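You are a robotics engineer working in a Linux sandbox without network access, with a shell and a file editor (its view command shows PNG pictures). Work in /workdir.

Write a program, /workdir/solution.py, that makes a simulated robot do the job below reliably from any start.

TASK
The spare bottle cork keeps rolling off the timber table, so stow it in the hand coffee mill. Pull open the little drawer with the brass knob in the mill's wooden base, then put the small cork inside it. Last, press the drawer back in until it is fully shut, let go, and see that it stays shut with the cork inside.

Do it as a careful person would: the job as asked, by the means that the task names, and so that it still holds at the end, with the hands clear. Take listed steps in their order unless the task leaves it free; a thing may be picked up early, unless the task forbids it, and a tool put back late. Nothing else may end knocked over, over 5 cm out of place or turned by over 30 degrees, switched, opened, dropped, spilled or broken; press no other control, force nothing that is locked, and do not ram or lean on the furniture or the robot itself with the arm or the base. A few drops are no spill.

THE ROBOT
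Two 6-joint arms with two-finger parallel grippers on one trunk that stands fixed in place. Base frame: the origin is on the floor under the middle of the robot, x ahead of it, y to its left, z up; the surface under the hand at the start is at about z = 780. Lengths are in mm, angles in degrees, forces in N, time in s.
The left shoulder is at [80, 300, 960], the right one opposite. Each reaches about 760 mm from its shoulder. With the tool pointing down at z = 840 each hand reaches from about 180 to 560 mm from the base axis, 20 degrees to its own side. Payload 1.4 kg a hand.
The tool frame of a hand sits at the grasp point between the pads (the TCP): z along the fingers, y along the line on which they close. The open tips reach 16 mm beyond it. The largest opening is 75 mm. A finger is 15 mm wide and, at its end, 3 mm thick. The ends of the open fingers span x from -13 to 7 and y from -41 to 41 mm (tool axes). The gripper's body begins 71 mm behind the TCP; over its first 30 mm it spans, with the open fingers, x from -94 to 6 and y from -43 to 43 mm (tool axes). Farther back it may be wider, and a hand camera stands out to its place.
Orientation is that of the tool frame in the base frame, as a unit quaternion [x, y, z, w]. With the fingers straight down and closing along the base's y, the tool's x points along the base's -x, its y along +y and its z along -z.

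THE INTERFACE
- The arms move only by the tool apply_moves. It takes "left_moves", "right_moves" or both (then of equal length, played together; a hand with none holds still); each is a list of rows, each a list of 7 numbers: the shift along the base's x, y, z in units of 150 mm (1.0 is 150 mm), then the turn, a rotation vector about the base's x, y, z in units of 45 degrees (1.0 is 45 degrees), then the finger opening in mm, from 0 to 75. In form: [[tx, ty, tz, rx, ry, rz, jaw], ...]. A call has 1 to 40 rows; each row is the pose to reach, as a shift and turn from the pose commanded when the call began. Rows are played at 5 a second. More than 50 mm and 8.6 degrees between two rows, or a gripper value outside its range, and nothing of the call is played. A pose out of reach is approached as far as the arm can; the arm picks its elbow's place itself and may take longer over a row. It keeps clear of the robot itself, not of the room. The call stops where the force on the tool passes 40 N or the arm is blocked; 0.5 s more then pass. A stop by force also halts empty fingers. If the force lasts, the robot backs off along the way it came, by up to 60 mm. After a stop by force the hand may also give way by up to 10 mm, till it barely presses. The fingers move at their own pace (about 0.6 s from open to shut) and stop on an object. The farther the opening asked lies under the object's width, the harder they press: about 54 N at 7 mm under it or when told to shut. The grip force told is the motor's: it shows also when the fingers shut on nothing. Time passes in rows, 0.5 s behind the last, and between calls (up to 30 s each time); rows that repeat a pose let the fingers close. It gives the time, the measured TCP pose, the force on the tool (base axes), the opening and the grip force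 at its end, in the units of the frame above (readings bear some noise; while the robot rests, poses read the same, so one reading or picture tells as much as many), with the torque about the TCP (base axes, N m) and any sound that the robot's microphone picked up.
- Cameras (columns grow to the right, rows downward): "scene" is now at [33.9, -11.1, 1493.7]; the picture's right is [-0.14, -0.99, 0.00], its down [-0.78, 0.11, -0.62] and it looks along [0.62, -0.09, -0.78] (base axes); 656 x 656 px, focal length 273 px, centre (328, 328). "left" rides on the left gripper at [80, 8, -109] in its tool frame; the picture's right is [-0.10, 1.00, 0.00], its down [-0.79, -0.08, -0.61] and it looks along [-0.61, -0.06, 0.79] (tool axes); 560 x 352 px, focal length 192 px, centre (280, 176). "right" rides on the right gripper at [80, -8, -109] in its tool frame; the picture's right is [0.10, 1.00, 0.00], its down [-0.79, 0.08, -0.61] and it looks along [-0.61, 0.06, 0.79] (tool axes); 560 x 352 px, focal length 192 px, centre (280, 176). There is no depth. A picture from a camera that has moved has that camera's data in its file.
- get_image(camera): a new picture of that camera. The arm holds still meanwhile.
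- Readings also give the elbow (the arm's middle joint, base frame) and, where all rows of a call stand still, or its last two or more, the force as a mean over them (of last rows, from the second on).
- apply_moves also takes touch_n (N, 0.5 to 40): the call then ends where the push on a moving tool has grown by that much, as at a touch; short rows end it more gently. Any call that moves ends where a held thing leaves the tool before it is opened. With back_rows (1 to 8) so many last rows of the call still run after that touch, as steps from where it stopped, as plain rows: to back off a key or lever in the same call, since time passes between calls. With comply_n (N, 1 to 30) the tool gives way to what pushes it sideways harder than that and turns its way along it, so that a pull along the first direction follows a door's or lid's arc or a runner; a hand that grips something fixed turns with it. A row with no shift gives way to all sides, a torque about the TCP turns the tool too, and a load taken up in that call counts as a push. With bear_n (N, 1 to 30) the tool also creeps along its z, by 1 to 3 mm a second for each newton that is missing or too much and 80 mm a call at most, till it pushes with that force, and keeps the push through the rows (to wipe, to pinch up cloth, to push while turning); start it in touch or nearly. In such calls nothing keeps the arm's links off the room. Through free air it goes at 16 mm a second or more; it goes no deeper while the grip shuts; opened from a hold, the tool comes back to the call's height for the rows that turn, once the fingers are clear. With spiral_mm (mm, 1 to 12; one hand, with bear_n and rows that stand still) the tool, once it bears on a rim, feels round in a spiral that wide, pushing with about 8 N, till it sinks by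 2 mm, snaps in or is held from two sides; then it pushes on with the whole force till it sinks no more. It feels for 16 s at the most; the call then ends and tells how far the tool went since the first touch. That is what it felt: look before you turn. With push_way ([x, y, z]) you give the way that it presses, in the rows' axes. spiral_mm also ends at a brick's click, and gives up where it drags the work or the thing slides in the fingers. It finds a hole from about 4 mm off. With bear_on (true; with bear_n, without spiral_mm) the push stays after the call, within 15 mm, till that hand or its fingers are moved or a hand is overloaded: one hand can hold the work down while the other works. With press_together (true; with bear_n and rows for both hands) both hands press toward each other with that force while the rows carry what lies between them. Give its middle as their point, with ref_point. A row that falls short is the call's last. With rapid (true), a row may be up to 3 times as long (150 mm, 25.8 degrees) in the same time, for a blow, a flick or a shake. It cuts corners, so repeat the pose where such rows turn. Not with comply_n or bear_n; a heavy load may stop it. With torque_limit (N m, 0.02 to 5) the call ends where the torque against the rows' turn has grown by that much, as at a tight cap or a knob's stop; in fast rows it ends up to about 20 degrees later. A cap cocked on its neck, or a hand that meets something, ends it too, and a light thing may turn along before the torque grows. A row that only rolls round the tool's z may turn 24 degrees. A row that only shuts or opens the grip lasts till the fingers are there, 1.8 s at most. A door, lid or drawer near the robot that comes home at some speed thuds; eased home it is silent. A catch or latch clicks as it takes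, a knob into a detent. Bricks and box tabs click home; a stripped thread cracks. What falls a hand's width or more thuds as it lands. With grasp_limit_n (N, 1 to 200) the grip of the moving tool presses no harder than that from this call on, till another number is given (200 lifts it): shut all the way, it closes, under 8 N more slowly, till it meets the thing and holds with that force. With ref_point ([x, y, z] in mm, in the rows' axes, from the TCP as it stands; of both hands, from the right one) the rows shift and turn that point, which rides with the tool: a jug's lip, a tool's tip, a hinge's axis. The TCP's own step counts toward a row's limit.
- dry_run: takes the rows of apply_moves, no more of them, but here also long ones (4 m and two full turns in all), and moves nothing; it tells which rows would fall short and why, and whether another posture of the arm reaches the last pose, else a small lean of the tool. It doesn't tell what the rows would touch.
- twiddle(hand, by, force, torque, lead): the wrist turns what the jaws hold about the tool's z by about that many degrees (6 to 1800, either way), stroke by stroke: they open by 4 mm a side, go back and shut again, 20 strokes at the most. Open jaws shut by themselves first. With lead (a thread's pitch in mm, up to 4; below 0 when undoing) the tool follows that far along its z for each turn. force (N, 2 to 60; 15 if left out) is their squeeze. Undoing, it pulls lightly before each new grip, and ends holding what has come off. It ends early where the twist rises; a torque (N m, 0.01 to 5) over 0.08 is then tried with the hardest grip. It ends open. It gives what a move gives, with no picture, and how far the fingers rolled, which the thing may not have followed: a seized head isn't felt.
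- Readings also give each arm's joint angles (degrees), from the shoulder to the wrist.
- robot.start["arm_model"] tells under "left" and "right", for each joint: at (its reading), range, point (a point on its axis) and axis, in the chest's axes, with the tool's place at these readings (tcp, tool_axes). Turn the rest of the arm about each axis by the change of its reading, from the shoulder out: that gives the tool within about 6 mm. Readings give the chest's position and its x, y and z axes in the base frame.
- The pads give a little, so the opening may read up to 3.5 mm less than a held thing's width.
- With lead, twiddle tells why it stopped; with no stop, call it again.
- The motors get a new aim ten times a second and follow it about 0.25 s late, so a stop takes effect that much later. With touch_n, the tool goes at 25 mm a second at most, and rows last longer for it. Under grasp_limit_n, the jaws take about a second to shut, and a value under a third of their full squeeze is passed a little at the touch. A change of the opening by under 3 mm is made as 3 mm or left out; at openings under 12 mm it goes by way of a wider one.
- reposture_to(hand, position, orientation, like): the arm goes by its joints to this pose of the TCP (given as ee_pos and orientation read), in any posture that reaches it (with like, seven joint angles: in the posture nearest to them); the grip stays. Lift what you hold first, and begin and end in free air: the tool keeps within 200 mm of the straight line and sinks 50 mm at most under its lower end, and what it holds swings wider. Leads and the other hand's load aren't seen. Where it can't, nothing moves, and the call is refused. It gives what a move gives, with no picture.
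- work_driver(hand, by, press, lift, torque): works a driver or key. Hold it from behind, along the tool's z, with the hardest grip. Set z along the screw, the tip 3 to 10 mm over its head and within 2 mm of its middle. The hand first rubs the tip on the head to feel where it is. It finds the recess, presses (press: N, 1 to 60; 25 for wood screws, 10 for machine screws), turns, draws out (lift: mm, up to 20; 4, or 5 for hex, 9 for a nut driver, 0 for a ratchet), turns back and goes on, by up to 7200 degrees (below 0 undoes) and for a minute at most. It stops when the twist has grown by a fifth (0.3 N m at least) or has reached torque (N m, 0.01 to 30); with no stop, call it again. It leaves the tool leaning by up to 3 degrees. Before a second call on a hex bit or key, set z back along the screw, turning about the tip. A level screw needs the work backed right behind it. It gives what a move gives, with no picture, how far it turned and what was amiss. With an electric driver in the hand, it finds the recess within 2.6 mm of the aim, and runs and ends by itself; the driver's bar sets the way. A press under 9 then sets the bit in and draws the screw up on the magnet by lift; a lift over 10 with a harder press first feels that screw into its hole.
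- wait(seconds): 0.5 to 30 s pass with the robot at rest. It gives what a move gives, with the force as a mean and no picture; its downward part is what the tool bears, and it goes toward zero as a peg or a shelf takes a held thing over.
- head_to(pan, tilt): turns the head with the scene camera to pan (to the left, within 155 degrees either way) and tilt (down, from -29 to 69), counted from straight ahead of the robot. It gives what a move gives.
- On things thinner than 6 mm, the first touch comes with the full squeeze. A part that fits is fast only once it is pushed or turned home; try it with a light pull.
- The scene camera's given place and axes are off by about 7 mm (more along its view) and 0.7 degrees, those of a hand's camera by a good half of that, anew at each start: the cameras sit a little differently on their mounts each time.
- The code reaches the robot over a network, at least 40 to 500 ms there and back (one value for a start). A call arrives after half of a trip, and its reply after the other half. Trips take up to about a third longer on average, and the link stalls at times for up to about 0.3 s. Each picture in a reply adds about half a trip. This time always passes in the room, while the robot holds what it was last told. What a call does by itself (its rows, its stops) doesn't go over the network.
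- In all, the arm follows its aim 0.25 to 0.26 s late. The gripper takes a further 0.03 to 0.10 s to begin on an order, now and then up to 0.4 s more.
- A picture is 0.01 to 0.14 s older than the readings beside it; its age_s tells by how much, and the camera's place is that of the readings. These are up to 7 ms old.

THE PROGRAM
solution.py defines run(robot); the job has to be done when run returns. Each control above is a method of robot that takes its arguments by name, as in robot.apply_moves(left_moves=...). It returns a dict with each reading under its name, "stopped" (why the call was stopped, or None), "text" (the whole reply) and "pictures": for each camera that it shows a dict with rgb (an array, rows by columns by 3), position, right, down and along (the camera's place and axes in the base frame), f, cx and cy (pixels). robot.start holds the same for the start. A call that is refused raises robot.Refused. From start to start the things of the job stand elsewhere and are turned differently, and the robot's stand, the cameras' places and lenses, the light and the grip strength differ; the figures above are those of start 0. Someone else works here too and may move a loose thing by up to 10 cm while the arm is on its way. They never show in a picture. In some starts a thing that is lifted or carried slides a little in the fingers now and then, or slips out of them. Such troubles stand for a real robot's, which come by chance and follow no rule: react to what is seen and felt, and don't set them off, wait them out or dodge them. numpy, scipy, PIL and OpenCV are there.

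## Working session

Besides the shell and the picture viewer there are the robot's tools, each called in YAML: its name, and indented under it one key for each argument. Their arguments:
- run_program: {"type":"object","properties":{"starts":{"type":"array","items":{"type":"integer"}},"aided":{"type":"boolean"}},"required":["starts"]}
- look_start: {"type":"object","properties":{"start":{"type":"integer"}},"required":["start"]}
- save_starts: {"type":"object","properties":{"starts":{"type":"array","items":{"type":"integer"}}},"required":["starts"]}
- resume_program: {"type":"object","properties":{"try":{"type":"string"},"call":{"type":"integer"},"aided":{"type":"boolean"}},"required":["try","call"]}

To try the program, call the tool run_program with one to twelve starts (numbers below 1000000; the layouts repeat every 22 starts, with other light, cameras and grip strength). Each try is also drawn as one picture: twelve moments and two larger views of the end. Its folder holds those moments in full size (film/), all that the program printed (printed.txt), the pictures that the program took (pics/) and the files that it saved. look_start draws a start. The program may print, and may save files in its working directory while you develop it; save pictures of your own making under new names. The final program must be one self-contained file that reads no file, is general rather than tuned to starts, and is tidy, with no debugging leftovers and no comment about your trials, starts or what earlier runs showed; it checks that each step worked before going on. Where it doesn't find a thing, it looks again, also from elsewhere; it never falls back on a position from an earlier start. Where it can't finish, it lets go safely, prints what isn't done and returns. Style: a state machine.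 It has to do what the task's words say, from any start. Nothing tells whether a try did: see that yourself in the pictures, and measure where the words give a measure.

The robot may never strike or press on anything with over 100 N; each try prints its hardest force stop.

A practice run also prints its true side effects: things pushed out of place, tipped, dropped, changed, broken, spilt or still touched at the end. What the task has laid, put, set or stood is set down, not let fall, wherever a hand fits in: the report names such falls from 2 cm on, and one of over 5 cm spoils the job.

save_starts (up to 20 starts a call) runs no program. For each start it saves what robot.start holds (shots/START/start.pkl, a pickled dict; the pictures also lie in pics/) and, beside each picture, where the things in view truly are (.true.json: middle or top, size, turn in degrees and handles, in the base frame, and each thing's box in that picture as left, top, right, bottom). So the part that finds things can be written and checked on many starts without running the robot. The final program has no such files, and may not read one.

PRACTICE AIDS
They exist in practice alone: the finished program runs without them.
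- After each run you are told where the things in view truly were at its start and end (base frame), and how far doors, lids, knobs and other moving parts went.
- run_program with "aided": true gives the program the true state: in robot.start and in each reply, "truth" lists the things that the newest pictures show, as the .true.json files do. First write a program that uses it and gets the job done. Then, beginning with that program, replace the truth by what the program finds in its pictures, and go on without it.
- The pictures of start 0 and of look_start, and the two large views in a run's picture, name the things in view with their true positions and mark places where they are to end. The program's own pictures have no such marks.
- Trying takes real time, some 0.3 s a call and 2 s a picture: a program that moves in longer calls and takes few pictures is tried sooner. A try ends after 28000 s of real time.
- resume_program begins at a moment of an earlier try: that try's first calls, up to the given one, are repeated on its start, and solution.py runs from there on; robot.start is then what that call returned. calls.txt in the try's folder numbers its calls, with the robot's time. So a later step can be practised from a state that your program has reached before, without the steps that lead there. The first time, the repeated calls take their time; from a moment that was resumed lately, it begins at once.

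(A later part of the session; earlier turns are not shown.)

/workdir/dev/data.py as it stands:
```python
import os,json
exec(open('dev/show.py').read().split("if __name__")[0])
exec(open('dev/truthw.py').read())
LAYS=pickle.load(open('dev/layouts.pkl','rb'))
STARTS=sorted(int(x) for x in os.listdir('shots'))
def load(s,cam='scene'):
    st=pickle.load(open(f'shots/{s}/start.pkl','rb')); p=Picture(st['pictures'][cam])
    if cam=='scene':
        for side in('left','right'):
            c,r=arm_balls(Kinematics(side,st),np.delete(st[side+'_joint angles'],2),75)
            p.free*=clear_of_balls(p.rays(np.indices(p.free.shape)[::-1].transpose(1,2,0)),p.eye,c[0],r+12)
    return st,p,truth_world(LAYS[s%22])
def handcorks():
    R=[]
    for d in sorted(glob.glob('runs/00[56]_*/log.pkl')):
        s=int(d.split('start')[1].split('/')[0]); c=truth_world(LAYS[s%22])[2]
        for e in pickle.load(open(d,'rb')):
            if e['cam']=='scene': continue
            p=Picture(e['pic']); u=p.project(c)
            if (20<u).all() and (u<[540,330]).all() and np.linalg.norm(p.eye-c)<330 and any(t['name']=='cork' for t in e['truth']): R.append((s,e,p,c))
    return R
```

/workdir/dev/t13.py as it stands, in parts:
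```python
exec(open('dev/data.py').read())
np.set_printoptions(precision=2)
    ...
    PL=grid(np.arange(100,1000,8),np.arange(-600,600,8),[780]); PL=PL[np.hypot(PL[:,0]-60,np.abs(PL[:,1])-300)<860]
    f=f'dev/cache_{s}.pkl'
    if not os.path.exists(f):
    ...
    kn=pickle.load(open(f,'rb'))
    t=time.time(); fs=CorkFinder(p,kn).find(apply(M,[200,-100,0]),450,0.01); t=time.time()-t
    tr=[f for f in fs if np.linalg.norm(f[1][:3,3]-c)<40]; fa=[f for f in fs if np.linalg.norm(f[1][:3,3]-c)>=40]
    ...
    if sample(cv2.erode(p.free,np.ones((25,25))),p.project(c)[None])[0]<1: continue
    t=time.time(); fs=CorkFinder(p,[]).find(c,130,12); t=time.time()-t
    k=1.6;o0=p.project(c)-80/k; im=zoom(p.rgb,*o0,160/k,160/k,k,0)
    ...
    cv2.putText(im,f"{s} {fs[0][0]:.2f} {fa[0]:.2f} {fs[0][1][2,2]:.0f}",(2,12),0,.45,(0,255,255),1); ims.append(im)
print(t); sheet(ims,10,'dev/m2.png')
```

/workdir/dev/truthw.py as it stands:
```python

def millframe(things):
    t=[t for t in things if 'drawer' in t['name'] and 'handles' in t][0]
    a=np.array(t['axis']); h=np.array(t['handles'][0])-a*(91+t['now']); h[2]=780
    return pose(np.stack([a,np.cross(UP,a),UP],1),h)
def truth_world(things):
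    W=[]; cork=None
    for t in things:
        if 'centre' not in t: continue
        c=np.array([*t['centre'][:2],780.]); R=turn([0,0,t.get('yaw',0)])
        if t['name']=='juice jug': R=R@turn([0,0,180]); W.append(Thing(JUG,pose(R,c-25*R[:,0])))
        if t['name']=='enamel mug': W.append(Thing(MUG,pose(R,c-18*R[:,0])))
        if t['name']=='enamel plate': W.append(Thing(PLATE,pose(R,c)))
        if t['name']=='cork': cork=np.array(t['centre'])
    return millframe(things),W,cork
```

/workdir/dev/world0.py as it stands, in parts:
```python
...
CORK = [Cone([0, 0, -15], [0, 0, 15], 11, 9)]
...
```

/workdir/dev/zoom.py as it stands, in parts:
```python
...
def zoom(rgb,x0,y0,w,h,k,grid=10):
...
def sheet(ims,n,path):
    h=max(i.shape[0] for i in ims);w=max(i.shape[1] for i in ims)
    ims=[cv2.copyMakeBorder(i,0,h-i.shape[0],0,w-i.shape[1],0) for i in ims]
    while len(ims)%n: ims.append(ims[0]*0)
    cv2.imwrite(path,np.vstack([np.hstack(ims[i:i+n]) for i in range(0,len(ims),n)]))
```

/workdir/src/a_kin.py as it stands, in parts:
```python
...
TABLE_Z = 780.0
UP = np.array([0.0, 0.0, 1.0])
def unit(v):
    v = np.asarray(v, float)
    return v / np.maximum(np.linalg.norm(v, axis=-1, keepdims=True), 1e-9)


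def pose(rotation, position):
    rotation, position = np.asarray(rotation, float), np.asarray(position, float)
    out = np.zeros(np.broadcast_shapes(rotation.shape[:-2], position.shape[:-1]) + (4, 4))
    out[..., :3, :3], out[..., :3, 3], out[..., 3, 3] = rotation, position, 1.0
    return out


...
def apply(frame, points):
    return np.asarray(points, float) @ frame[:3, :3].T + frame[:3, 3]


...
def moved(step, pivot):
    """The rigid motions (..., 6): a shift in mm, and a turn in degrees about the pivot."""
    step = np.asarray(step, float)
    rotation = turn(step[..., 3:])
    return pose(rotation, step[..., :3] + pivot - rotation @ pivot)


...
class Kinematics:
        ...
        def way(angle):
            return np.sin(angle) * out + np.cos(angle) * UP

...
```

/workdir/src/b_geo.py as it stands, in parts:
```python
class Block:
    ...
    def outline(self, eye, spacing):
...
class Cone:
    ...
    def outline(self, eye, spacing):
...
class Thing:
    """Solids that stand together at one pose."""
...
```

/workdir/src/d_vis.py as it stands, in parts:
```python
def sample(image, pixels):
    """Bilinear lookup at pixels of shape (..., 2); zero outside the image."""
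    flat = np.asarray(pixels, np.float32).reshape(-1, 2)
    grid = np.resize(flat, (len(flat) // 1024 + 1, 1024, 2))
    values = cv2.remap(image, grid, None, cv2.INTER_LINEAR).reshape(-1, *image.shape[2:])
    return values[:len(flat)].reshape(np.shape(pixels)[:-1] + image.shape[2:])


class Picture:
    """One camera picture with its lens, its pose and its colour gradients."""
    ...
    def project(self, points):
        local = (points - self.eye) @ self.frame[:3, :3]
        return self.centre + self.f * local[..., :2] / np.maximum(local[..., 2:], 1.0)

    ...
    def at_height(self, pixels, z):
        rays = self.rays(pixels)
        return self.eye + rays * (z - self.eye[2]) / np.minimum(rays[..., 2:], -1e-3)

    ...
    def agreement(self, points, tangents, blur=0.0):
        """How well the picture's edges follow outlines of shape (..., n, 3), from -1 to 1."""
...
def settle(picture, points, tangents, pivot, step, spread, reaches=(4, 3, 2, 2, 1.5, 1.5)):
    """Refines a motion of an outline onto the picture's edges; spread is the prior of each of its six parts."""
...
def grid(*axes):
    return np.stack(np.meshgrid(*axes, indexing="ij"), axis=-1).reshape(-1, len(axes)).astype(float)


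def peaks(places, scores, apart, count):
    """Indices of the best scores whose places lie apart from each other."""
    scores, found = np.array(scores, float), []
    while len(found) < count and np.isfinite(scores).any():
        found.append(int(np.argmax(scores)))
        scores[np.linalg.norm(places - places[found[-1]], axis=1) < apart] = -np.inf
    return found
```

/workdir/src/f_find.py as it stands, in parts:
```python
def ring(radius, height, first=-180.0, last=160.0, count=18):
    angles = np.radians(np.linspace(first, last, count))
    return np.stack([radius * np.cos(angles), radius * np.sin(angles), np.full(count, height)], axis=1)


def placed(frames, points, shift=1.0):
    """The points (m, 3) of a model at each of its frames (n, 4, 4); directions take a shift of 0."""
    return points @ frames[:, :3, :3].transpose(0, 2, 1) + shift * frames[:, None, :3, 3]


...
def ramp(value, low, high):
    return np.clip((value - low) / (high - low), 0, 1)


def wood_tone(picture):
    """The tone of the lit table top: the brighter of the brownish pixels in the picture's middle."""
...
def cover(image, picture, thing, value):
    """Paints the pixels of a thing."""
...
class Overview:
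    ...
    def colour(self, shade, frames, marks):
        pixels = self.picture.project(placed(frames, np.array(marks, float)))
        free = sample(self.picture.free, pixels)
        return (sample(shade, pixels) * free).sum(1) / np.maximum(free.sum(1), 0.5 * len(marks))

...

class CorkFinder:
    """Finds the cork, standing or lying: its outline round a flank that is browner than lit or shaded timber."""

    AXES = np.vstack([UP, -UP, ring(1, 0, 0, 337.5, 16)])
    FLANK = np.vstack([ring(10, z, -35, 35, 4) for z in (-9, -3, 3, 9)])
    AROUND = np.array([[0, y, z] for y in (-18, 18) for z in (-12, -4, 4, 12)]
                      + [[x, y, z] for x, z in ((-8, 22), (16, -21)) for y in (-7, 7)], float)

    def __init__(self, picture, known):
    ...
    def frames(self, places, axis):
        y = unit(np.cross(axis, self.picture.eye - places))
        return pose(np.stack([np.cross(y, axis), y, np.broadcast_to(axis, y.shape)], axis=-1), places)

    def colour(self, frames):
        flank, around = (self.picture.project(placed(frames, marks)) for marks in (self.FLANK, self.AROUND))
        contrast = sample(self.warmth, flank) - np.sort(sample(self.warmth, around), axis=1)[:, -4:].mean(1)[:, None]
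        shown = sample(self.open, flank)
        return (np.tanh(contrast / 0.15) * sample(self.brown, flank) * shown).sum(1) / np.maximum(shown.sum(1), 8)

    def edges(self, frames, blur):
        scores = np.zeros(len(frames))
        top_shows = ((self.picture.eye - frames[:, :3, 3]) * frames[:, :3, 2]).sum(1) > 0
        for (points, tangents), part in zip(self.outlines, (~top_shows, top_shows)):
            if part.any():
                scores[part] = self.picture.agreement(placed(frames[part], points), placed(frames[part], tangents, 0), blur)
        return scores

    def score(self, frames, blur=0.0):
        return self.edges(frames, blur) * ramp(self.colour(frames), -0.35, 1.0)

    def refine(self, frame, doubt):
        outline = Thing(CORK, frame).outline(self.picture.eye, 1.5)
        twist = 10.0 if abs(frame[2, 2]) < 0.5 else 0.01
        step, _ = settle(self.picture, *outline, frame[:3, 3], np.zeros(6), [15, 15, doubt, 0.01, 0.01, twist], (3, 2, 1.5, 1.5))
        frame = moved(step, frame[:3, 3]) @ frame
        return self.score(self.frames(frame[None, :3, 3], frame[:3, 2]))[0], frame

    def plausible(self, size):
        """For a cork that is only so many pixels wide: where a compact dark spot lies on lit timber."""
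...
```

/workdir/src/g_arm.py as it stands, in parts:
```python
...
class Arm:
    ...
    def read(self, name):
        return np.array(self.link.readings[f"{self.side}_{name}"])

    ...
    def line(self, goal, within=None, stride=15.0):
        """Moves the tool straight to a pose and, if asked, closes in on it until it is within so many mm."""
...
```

```bash
cd /workdir; cat > dev/t14.py <<'EOF'
exec(open('dev/data.py').read())
np.set_printoptions(precision=2)
ims=[]
for s in [204,202,26,20,4,14,218,42]:
    st,p,(M,W,c)=load(s); kn=pickle.load(open(f'dev/cache_{s}.pkl','rb')); cf=CorkFinder(p,kn)
    c=apply(kn[1].frame@np.linalg.inv(M),c)
    F=cf.frames(c+grid(np.arange(-12,12),np.arange(-12,12),[0]),UP); e=cf.edges(F,0); i=e.argmax(); j=cf.score(F).argmax()
    size=20*p.f/np.linalg.norm(apply(M,[200,-100,0])-p.eye)
    print(s,F[i,:3,3]-c,e[i],cf.colour(F)[i],cf.score(F)[j],F[j,:3,3]-c,cf.refine(F[j],.01)[0],sample(cf.plausible(size),p.project(F[i,:3,3])),size)
    k=7;o0=p.project(c)-100/k
    im=zoom((p.rgb*(.75+.25*cf.open[...,None])).astype('u1'),*o0,200/k,200/k,k,0)
    for P,col in((Thing(CORK,F[i]).outline(p.eye,3)[0],(0,255,0)),(apply(F[i],cf.FLANK),(0,0,255)),(apply(F[i],cf.AROUND),(255,0,0))):
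        for v in p.project(P): cv2.circle(im,tuple(int(x*k*8) for x in v-o0),7,col,-1,cv2.LINE_AA,3)
    ims.append(im)
    w=np.clip(cf.warmth*400+80,0,255); ims.append(zoom(np.dstack([w,w*cf.brown,w*cf.brown]).astype('u1'),*o0,200/k,200/k,k,0))
sheet(ims,8,'dev/m2.png')
EOF
python dev/t14.py
```

```text
204 [10.  1.  0.] 0.6384942476690126 0.39590403 0.3944068229022958 [11.  2.  0.] 0.3780407549102156 0.33267272 6.176721230878957
202 [ 1. -5.  0.] 0.3786772932601233 -0.5957824 0.0411619701807344 [ 11. -11.   0.] 0.04364477858166542 0.9931688 6.960062135039756
26 [11.  0.  0.] 0.2283175702696718 -0.33358192 0.02815779761748608 [  1. -12.   0.] 0.009863302915106873 0.5757684 5.843118602252101
20 [-12.  -2.   0.] 0.4423169528169526 -0.45854336 0.21569853375918963 [ 0. -5.  0.] 0.03178002689977405 1.0 6.907829719248006
4 [3. 0. 0.] 0.4073192591471516 -0.29558685 0.2363873160843396 [ 4. -4.  0.] 0.19241035076588692 1.0 6.790065351136765
14 [-12.   1.   0.] 0.5035256438219147 -0.12477856 0.23421799417708694 [2. 1. 0.] 0.21580443630982538 1.0 6.285065614739281
218 [-12.  -4.   0.] 0.4373219647477224 0.11223834 0.21644902582341877 [2. 2. 0.] 0.12857253645408576 1.0 5.6694972156397325
42 [-12.   0.   0.] 0.5463784462611038 -0.20956966 0.2991689899390438 [ 5. -2.  0.] 0.2502260918042961 1.0 6.7000215225224595
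```

View /workdir/dev/m2.png

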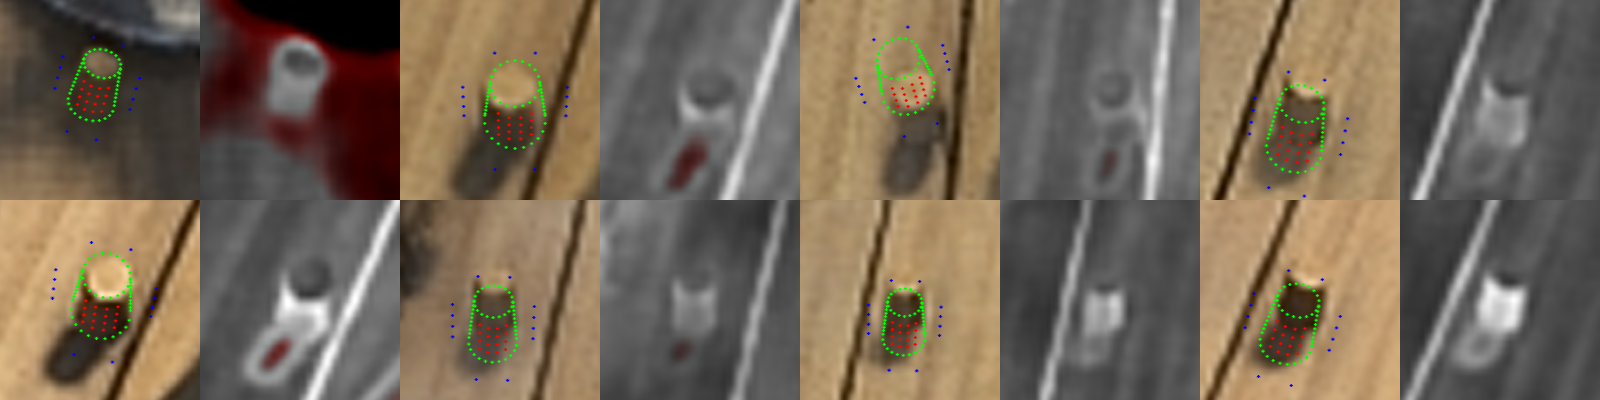

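```bash
cd /workdir; cat > dev/t15.py <<'EOF'
exec(open('dev/data.py').read())
np.set_printoptions(precision=2)
def closed(image, width):
    disc = cv2.getStructuringElement(cv2.MORPH_ELLIPSE, (int(width / 2) * 2 + 1,) * 2)
    return cv2.morphologyEx(image, cv2.MORPH_CLOSE, disc)
X=[];ims=[]
for s in STARTS:
    if s%22==10: continue
    st,p,(M,W,c)=load(s); kn=pickle.load(open(f'dev/cache_{s}.pkl','rb')); cf=CorkFinder(p,kn)
    c=apply(kn[1].frame@np.linalg.inv(M),c)
    size=20*p.f/np.linalg.norm(apply(M,[200,-100,0])-p.eye)
    a=closed(cf.light,.65*size); dark=(closed(a,2.2*size)-a)*cf.open
    b=closed(-cf.warmth,.65*size); warm=(closed(b,2.2*size)-b)*cf.open*cf.brown
    tb=cv2.GaussianBlur(cf.timber,(0,0),1.5*size)
    px=grid(np.arange(656),np.arange(656)); pl=p.at_height(px,793); ok=(np.linalg.norm((pl-apply(M,[200,-100,0]))[:,:2],axis=1)<450)&(np.hypot(pl[:,0]-60,np.abs(pl[:,1])-300)<680)
    px=px[ok]; v=sample(cv2.GaussianBlur(dark+3*warm,(0,0),1.5),px); px=px[v>.1]; v=v[v>.1]
    D,Wm=(cv2.dilate(x,np.ones((7,7))) for x in(dark,warm))
    for i in peaks(px,v,14,12):
        F=cf.frames(p.at_height(px[i]+grid(np.arange(-4,4.1,.7),np.arange(-8,5,.7)),795),UP)
        fl,ar=(p.project(placed(F,m)) for m in(cf.FLANK,cf.AROUND))
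        col=(np.tanh((sample(cf.warmth,fl)-np.sort(sample(-b,ar),axis=1)[:,-4:].mean(1)[:,None])/.15)*sample(cf.brown*cf.open,fl)).mean(1)
        e=cf.edges(F,0); sc=e*ramp(col,-.35,1); j=sc.argmax()
        d=np.linalg.norm(p.at_height(px[i],790)-c)
        X.append([s,d<38,sc[j],e[j],col[j],sample(D,px[i]),sample(Wm,px[i]),sample(tb,px[i]),*px[i]])
X=np.array(X); pickle.dump(X,open('dev/X.pkl','wb'))
for l in(1,0): print(np.quantile(X[X[:,1]==l,2:8],[0,.03,.1,.5,.9,.99,1],axis=0))
print(len(set(X[X[:,1]==1,0])),len(set(X[:,0])))
for name,sc in dict(a=X[:,2]+.4*np.minimum(X[:,5],.6)*ramp(X[:,7],.4,.75),b=X[:,2]+.6*np.minimum(X[:,5],.5)*ramp(X[:,7],.4,.75)+.5*X[:,6]).items():
    R=np.array([(s,max(sc[(X[:,0]==s)&(X[:,1]==1)],default=0),sc[(X[:,0]==s)&(X[:,1]==0)].max()) for s in set(X[:,0])]); print(name,R[np.argsort(R[:,1]-R[:,2])[:7]].tolist().__repr__()[:0],R[np.argsort(R[:,1]-R[:,2])[:7]].T)
EOF
python dev/t15.py
```

```text
[[0.13 0.33 0.11 0.43 0.07 0.59]
 [0.28 0.37 0.49 0.52 0.1  0.67]
 [0.32 0.38 0.6  0.57 0.13 0.73]
 [0.4  0.47 0.82 0.8  0.24 0.84]
 [0.54 0.67 0.93 0.93 0.39 0.89]
 [0.67 0.72 0.98 1.04 0.48 0.92]
 [0.71 0.72 0.98 1.13 0.59 0.92]]
[[-0.01 -0.25 -0.77  0.07  0.01  0.03]
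 [ 0.    0.02 -0.22  0.22  0.05  0.11]
 [ 0.01  0.05 -0.07  0.36  0.12  0.17]
 [ 0.07  0.15  0.3   0.65  0.24  0.52]
 [ 0.24  0.38  0.71  0.92  0.35  0.72]
 [ 0.38  0.54  0.89  1.11  0.46  0.82]
 [ 0.5   0.58  0.98  1.31  0.53  0.87]]
61 65
a  [[  2.   204.    26.   111.   202.     0.    14.  ]
 [  0.     0.     0.     0.     0.35   0.6    0.43]
 [  0.41   0.29   0.28   0.28   0.26   0.5    0.31]]
b  [[  2.   111.    26.   204.   202.     0.     4.  ]
 [  0.     0.     0.     0.     0.45   0.71   0.71]
 [  0.58   0.47   0.44   0.38   0.41   0.68   0.58]]
```

```bash
cd /workdir; sed -i 's/v=sample(cv2.GaussianBlur(dark+3\*warm,(0,0),1.5),px)/v=sample(cv2.GaussianBlur(dark*ramp(tb,.4,.8)+3*warm*np.maximum(ramp(tb,.3,.8),.5),(0,0),1.5),px)/; s/peaks(px,v,14,12)/peaks(px,v,14,40)/' dev/t15.py; cat >> dev/t15.py <<'EOF'
sc=X[:,2]+.4*np.minimum(X[:,5],.6)*ramp(X[:,7],.4,.75)
F=np.flatnonzero(X[:,1]==0); T=np.flatnonzero(X[:,1]==1)
for i in [*F[np.argsort(-sc[F])[:30]],*T[np.argsort(sc[T])[:6]]]:
    p=Picture(pickle.load(open(f'shots/{int(X[i,0])}/start.pkl','rb'))['pictures']['scene']); k=2.5
    im=zoom(p.rgb,*(X[i,8:]-65/k),130/k,130/k,k,0); cv2.circle(im,(65,65),22,(255,255,0))
    cv2.putText(im,' '.join(f'{v*100:.0f}' for v in X[i,3:8]),(2,12),0,.45,(0,255,255),1); cv2.putText(im,f'{X[i,0]:.0f} {sc[i]:.2f}',(2,125),0,.45,(0,255,255),1); ims.append(im)
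sheet(ims,12,'dev/m2.png')
EOF
python dev/t15.py | tail -7
```

```text
65 65
a  [[ 26.   202.    14.     0.    20.   204.   214.  ]
 [  0.28   0.36   0.43   0.6    0.52   0.47   0.64]
 [  0.31   0.31   0.33   0.5    0.39   0.32   0.49]]
b  [[ 26.   202.     0.   204.     2.    14.    22.  ]
 [  0.42   0.45   0.71   0.54   0.69   0.56   0.68]
 [  0.48   0.44   0.68   0.5    0.58   0.44   0.55]]
```

View /workdir/dev/m2.png

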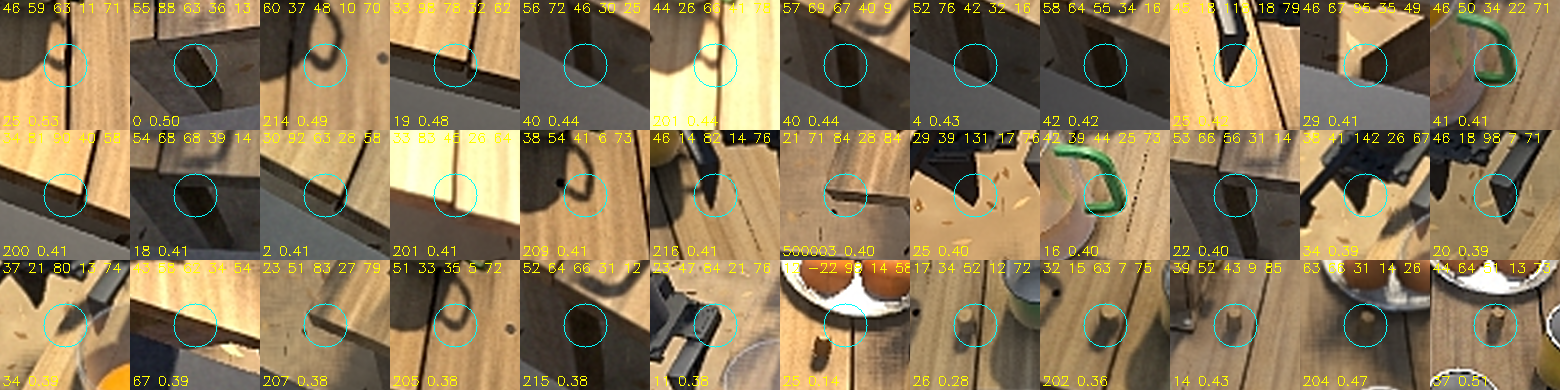

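```bash
cd /workdir; python - <<'EOF'
p='/workdir/src/f_find.py'; s=open(p).read()
s=s[:s.index('class CorkFinder')]+'''def without_seams(image, width):
    """The image without its bright lines and specks that are thinner than the width."""
    disc = cv2.getStructuringElement(cv2.MORPH_ELLIPSE, (int(width / 2) * 2 + 1,) * 2)
    return cv2.morphologyEx(image, cv2.MORPH_OPEN, disc)


def spots(image, length):
    """How far the image rises in spots that are shorter than the length whichever way."""
    half, ground = int(length / 2), []
    for x, y, _ in ring(half, 0, 0, 168.75, 16).round().astype(int).tolist():
        stroke = cv2.line(np.zeros((2 * half + 1,) * 2, np.uint8), (half - x, half - y), (half + x, half + y), 1)
        ground.append(cv2.morphologyEx(image, cv2.MORPH_OPEN, stroke))
    return image - np.max(ground, axis=0)


class CorkFinder:
    """Finds the cork, standing or lying: its outline round a flank that is browner than lit or shaded timber."""

    AXES = np.vstack([UP, -UP, ring(1, 0, 0, 337.5, 16)])
    FLANK = np.vstack([ring(10, z, -35, 35, 4) for z in (-9, -3, 3, 9)])
    AROUND = np.array([[0, y, z] for y in (-18, 18) for z in (-12, -4, 4, 12)]
                      + [[x, y, z] for x, z in ((-8, 22), (16, -21)) for y in (-7, 7)], float)

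    def __init__(self, picture, known, near):
        self.picture, self.near = picture, near
        self.size = 20 * picture.f / np.linalg.norm(near - picture.eye)
        self.outlines = [Thing(CORK).outline(np.array([300.0, 0.0, z]), 2.0) for z in (-200.0, 200.0)]
        self.open = picture.free.copy()
        for thing in known:
            cover(self.open, picture, thing, 0)
        light, red, yellow = cv2.split(picture.tones - wood_tone(picture))
        self.brown = ramp(np.hypot(red - 0.07, yellow - 0.03), 0.32, 0.2)
        self.warmth = red + 0.6 * yellow - 0.25 * light
        self.broad_warmth = without_seams(self.warmth, 3.5 + 0.15 * self.size)
        self.compact, self.shadow = np.ones_like(light), np.zeros_like(light)
        if self.size < 12:
            self.weigh_spots(light)

    def weigh_spots(self, light):
        """From afar the cork is a compact spot, which on lit timber is dark together with its shadow."""
        timber = np.where(self.open > 0, ramp(light, -0.55, -0.3) * self.brown, np.float32(0.6))
        dark = spots(without_seams(-light, 3.5 + 0.15 * self.size), 5 * self.size)
        dark = ramp(dark, 0.1, 0.55) * ramp(cv2.GaussianBlur(timber, (0, 0), 1.5 * self.size), 0.4, 0.75)
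        warm = ramp(spots(self.broad_warmth, 3.5 * self.size), 0.02, 0.12) * self.brown
        self.shadow = cv2.dilate(dark * self.open, np.ones((7, 7)))
        self.compact = 0.3 + 0.7 * np.maximum(self.shadow, cv2.dilate(warm * self.open, np.ones((7, 7))))

    def frames(self, places, axis):
        y = unit(np.cross(axis, self.picture.eye - places))
        return pose(np.stack([np.cross(y, axis), y, np.broadcast_to(axis, y.shape)], axis=-1), places)

    def colour(self, frames):
        flank, around = (self.picture.project(placed(frames, marks)) for marks in (self.FLANK, self.AROUND))
        ground = np.sort(sample(self.broad_warmth, around), axis=1)[:, -4:].mean(1, keepdims=True)
        votes = np.tanh((sample(self.warmth, flank) - ground) / 0.15) * sample(self.brown, flank)
        shown = sample(self.open, flank)
        return (votes * shown).sum(1) / np.maximum(shown.sum(1), 8)

    def edges(self, frames, blur):
        scores = np.zeros(len(frames))
        top_shows = ((self.picture.eye - frames[:, :3, 3]) * frames[:, :3, 2]).sum(1) > 0
        for (points, tangents), part in zip(self.outlines, (~top_shows, top_shows)):
            if part.any():
                scores[part] = self.picture.agreement(placed(frames[part], points), placed(frames[part], tangents, 0), blur)
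        return scores

    def score(self, frames, blur=0.0):
        pixels = self.picture.project(frames[:, :3, 3])
        shape = self.edges(frames, blur) * ramp(self.colour(frames), -0.35, 1.0) * np.where(frames[:, 2, 2] > 0.5, 1, 0.8)
        return shape * sample(self.compact, pixels) + 0.25 * sample(self.shadow, pixels)

    def refine(self, frame, doubt):
        outline = Thing(CORK, frame).outline(self.picture.eye, 1.5)
        spread = [15, 15, doubt, 0.01, 0.01, 10.0 if abs(frame[2, 2]) < 0.5 else 0.01]
        step, _ = settle(self.picture, *outline, frame[:3, 3], np.zeros(6), spread, (3, 2, 1.5, 1.5))
        frame = moved(step, frame[:3, 3]) @ frame
        return self.frames(frame[:3, 3], frame[:3, 2])

    def find(self, radius, doubt, floor=TABLE_Z):
        """Scores and poses, best first, within a radius; `doubt` is the error of the camera's height."""
        picture = self.picture
        pixels = grid(*(np.arange(0, length, max(self.size / 10, 1.0)) for length in picture.free.shape[::-1]))
        apart = np.linalg.norm((picture.at_height(pixels, floor + 13) - self.near)[:, :2], axis=1)
        pixels = pixels[(apart < radius) & (sample(self.open, pixels) > 0.5)]
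        if not len(pixels):
            return []
        blob = cv2.GaussianBlur(self.warmth, (0, 0), self.size / 4) - cv2.GaussianBlur(self.warmth, (0, 0), self.size)
        promise = ramp(blob, -0.05, 0.3) * self.brown * self.compact + 0.3 * self.shadow
        pixels = pixels[np.argsort(-sample(promise, pixels))[:1500]]
        frames = np.vstack([self.frames(picture.at_height(pixels, floor + 10 + 5 * abs(axis[2]) + lift), axis)
                            for axis in self.AXES for lift in {-doubt, 0, doubt}])
        scores = self.score(frames, 0.3 + self.size / 30)
        frames = frames[peaks(np.hstack([frames[:, :3, 3], 6 * frames[:, :3, 2]]), scores, 8 if doubt else 35, 30)]
        if doubt:
            frames = np.array([self.refine(frame, doubt) for frame in frames])
        return sorted(zip(self.score(frames), frames), key=lambda fit: -fit[0])
'''
open(p,'w').write(s)
EOF
sed -i 's/CorkFinder(p,kn).find(apply(M,\[200,-100,0\]),450,0.01)/CorkFinder(p,kn,apply(M,[200,-100,0])).find(450,0)/; s/CorkFinder(p,\[\]).find(c,130,12)/CorkFinder(p,[],c).find(130,12)/' dev/t13.py; python dev/t13.py
```

```text
0.41391444206237793 [[  0.27   0.2   -1.   -10.58 -22.94]
 [  0.53   0.24   0.    -2.32 -18.12]
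 [  0.64   0.31   1.     1.52  -9.57]
 [  0.78   0.38   1.     5.8    2.86]
 [  0.94   0.5    1.    16.58  11.37]]
[[  26.      0.27    0.27   -1.     16.58  -18.17  220.92  186.77]
 [  14.      0.31    0.29    1.     -1.64    2.6   455.23 -345.35]
 [   0.      0.57    0.5     1.     -3.26    1.37  216.83  113.86]
 [ 202.      0.35    0.27    0.      9.25   -8.95  248.77  368.77]
 [ 206.      0.47    0.34    0.      0.03  -15.5   838.68  129.01]
 [  37.      0.47    0.32    1.     -2.35   -1.34  674.58  -45.91]
 [ 204.      0.38    0.21    1.     -1.96   11.37  215.67  180.5 ]
 [   2.      0.57    0.38    1.      2.54    1.83  195.9  -248.41]
 [  20.      0.55    0.34    1.      3.4    -2.08  451.03  462.53]
 [   5.      0.54    0.3     0.      5.6   -21.35  612.57   67.73]
 [  27.      0.63    0.39    1.      4.29    3.04  194.36  171.37]
 [ 213.      0.57    0.32    1.      8.1    -1.73  222.83  186.65]]
25
1.0541677474975586
```

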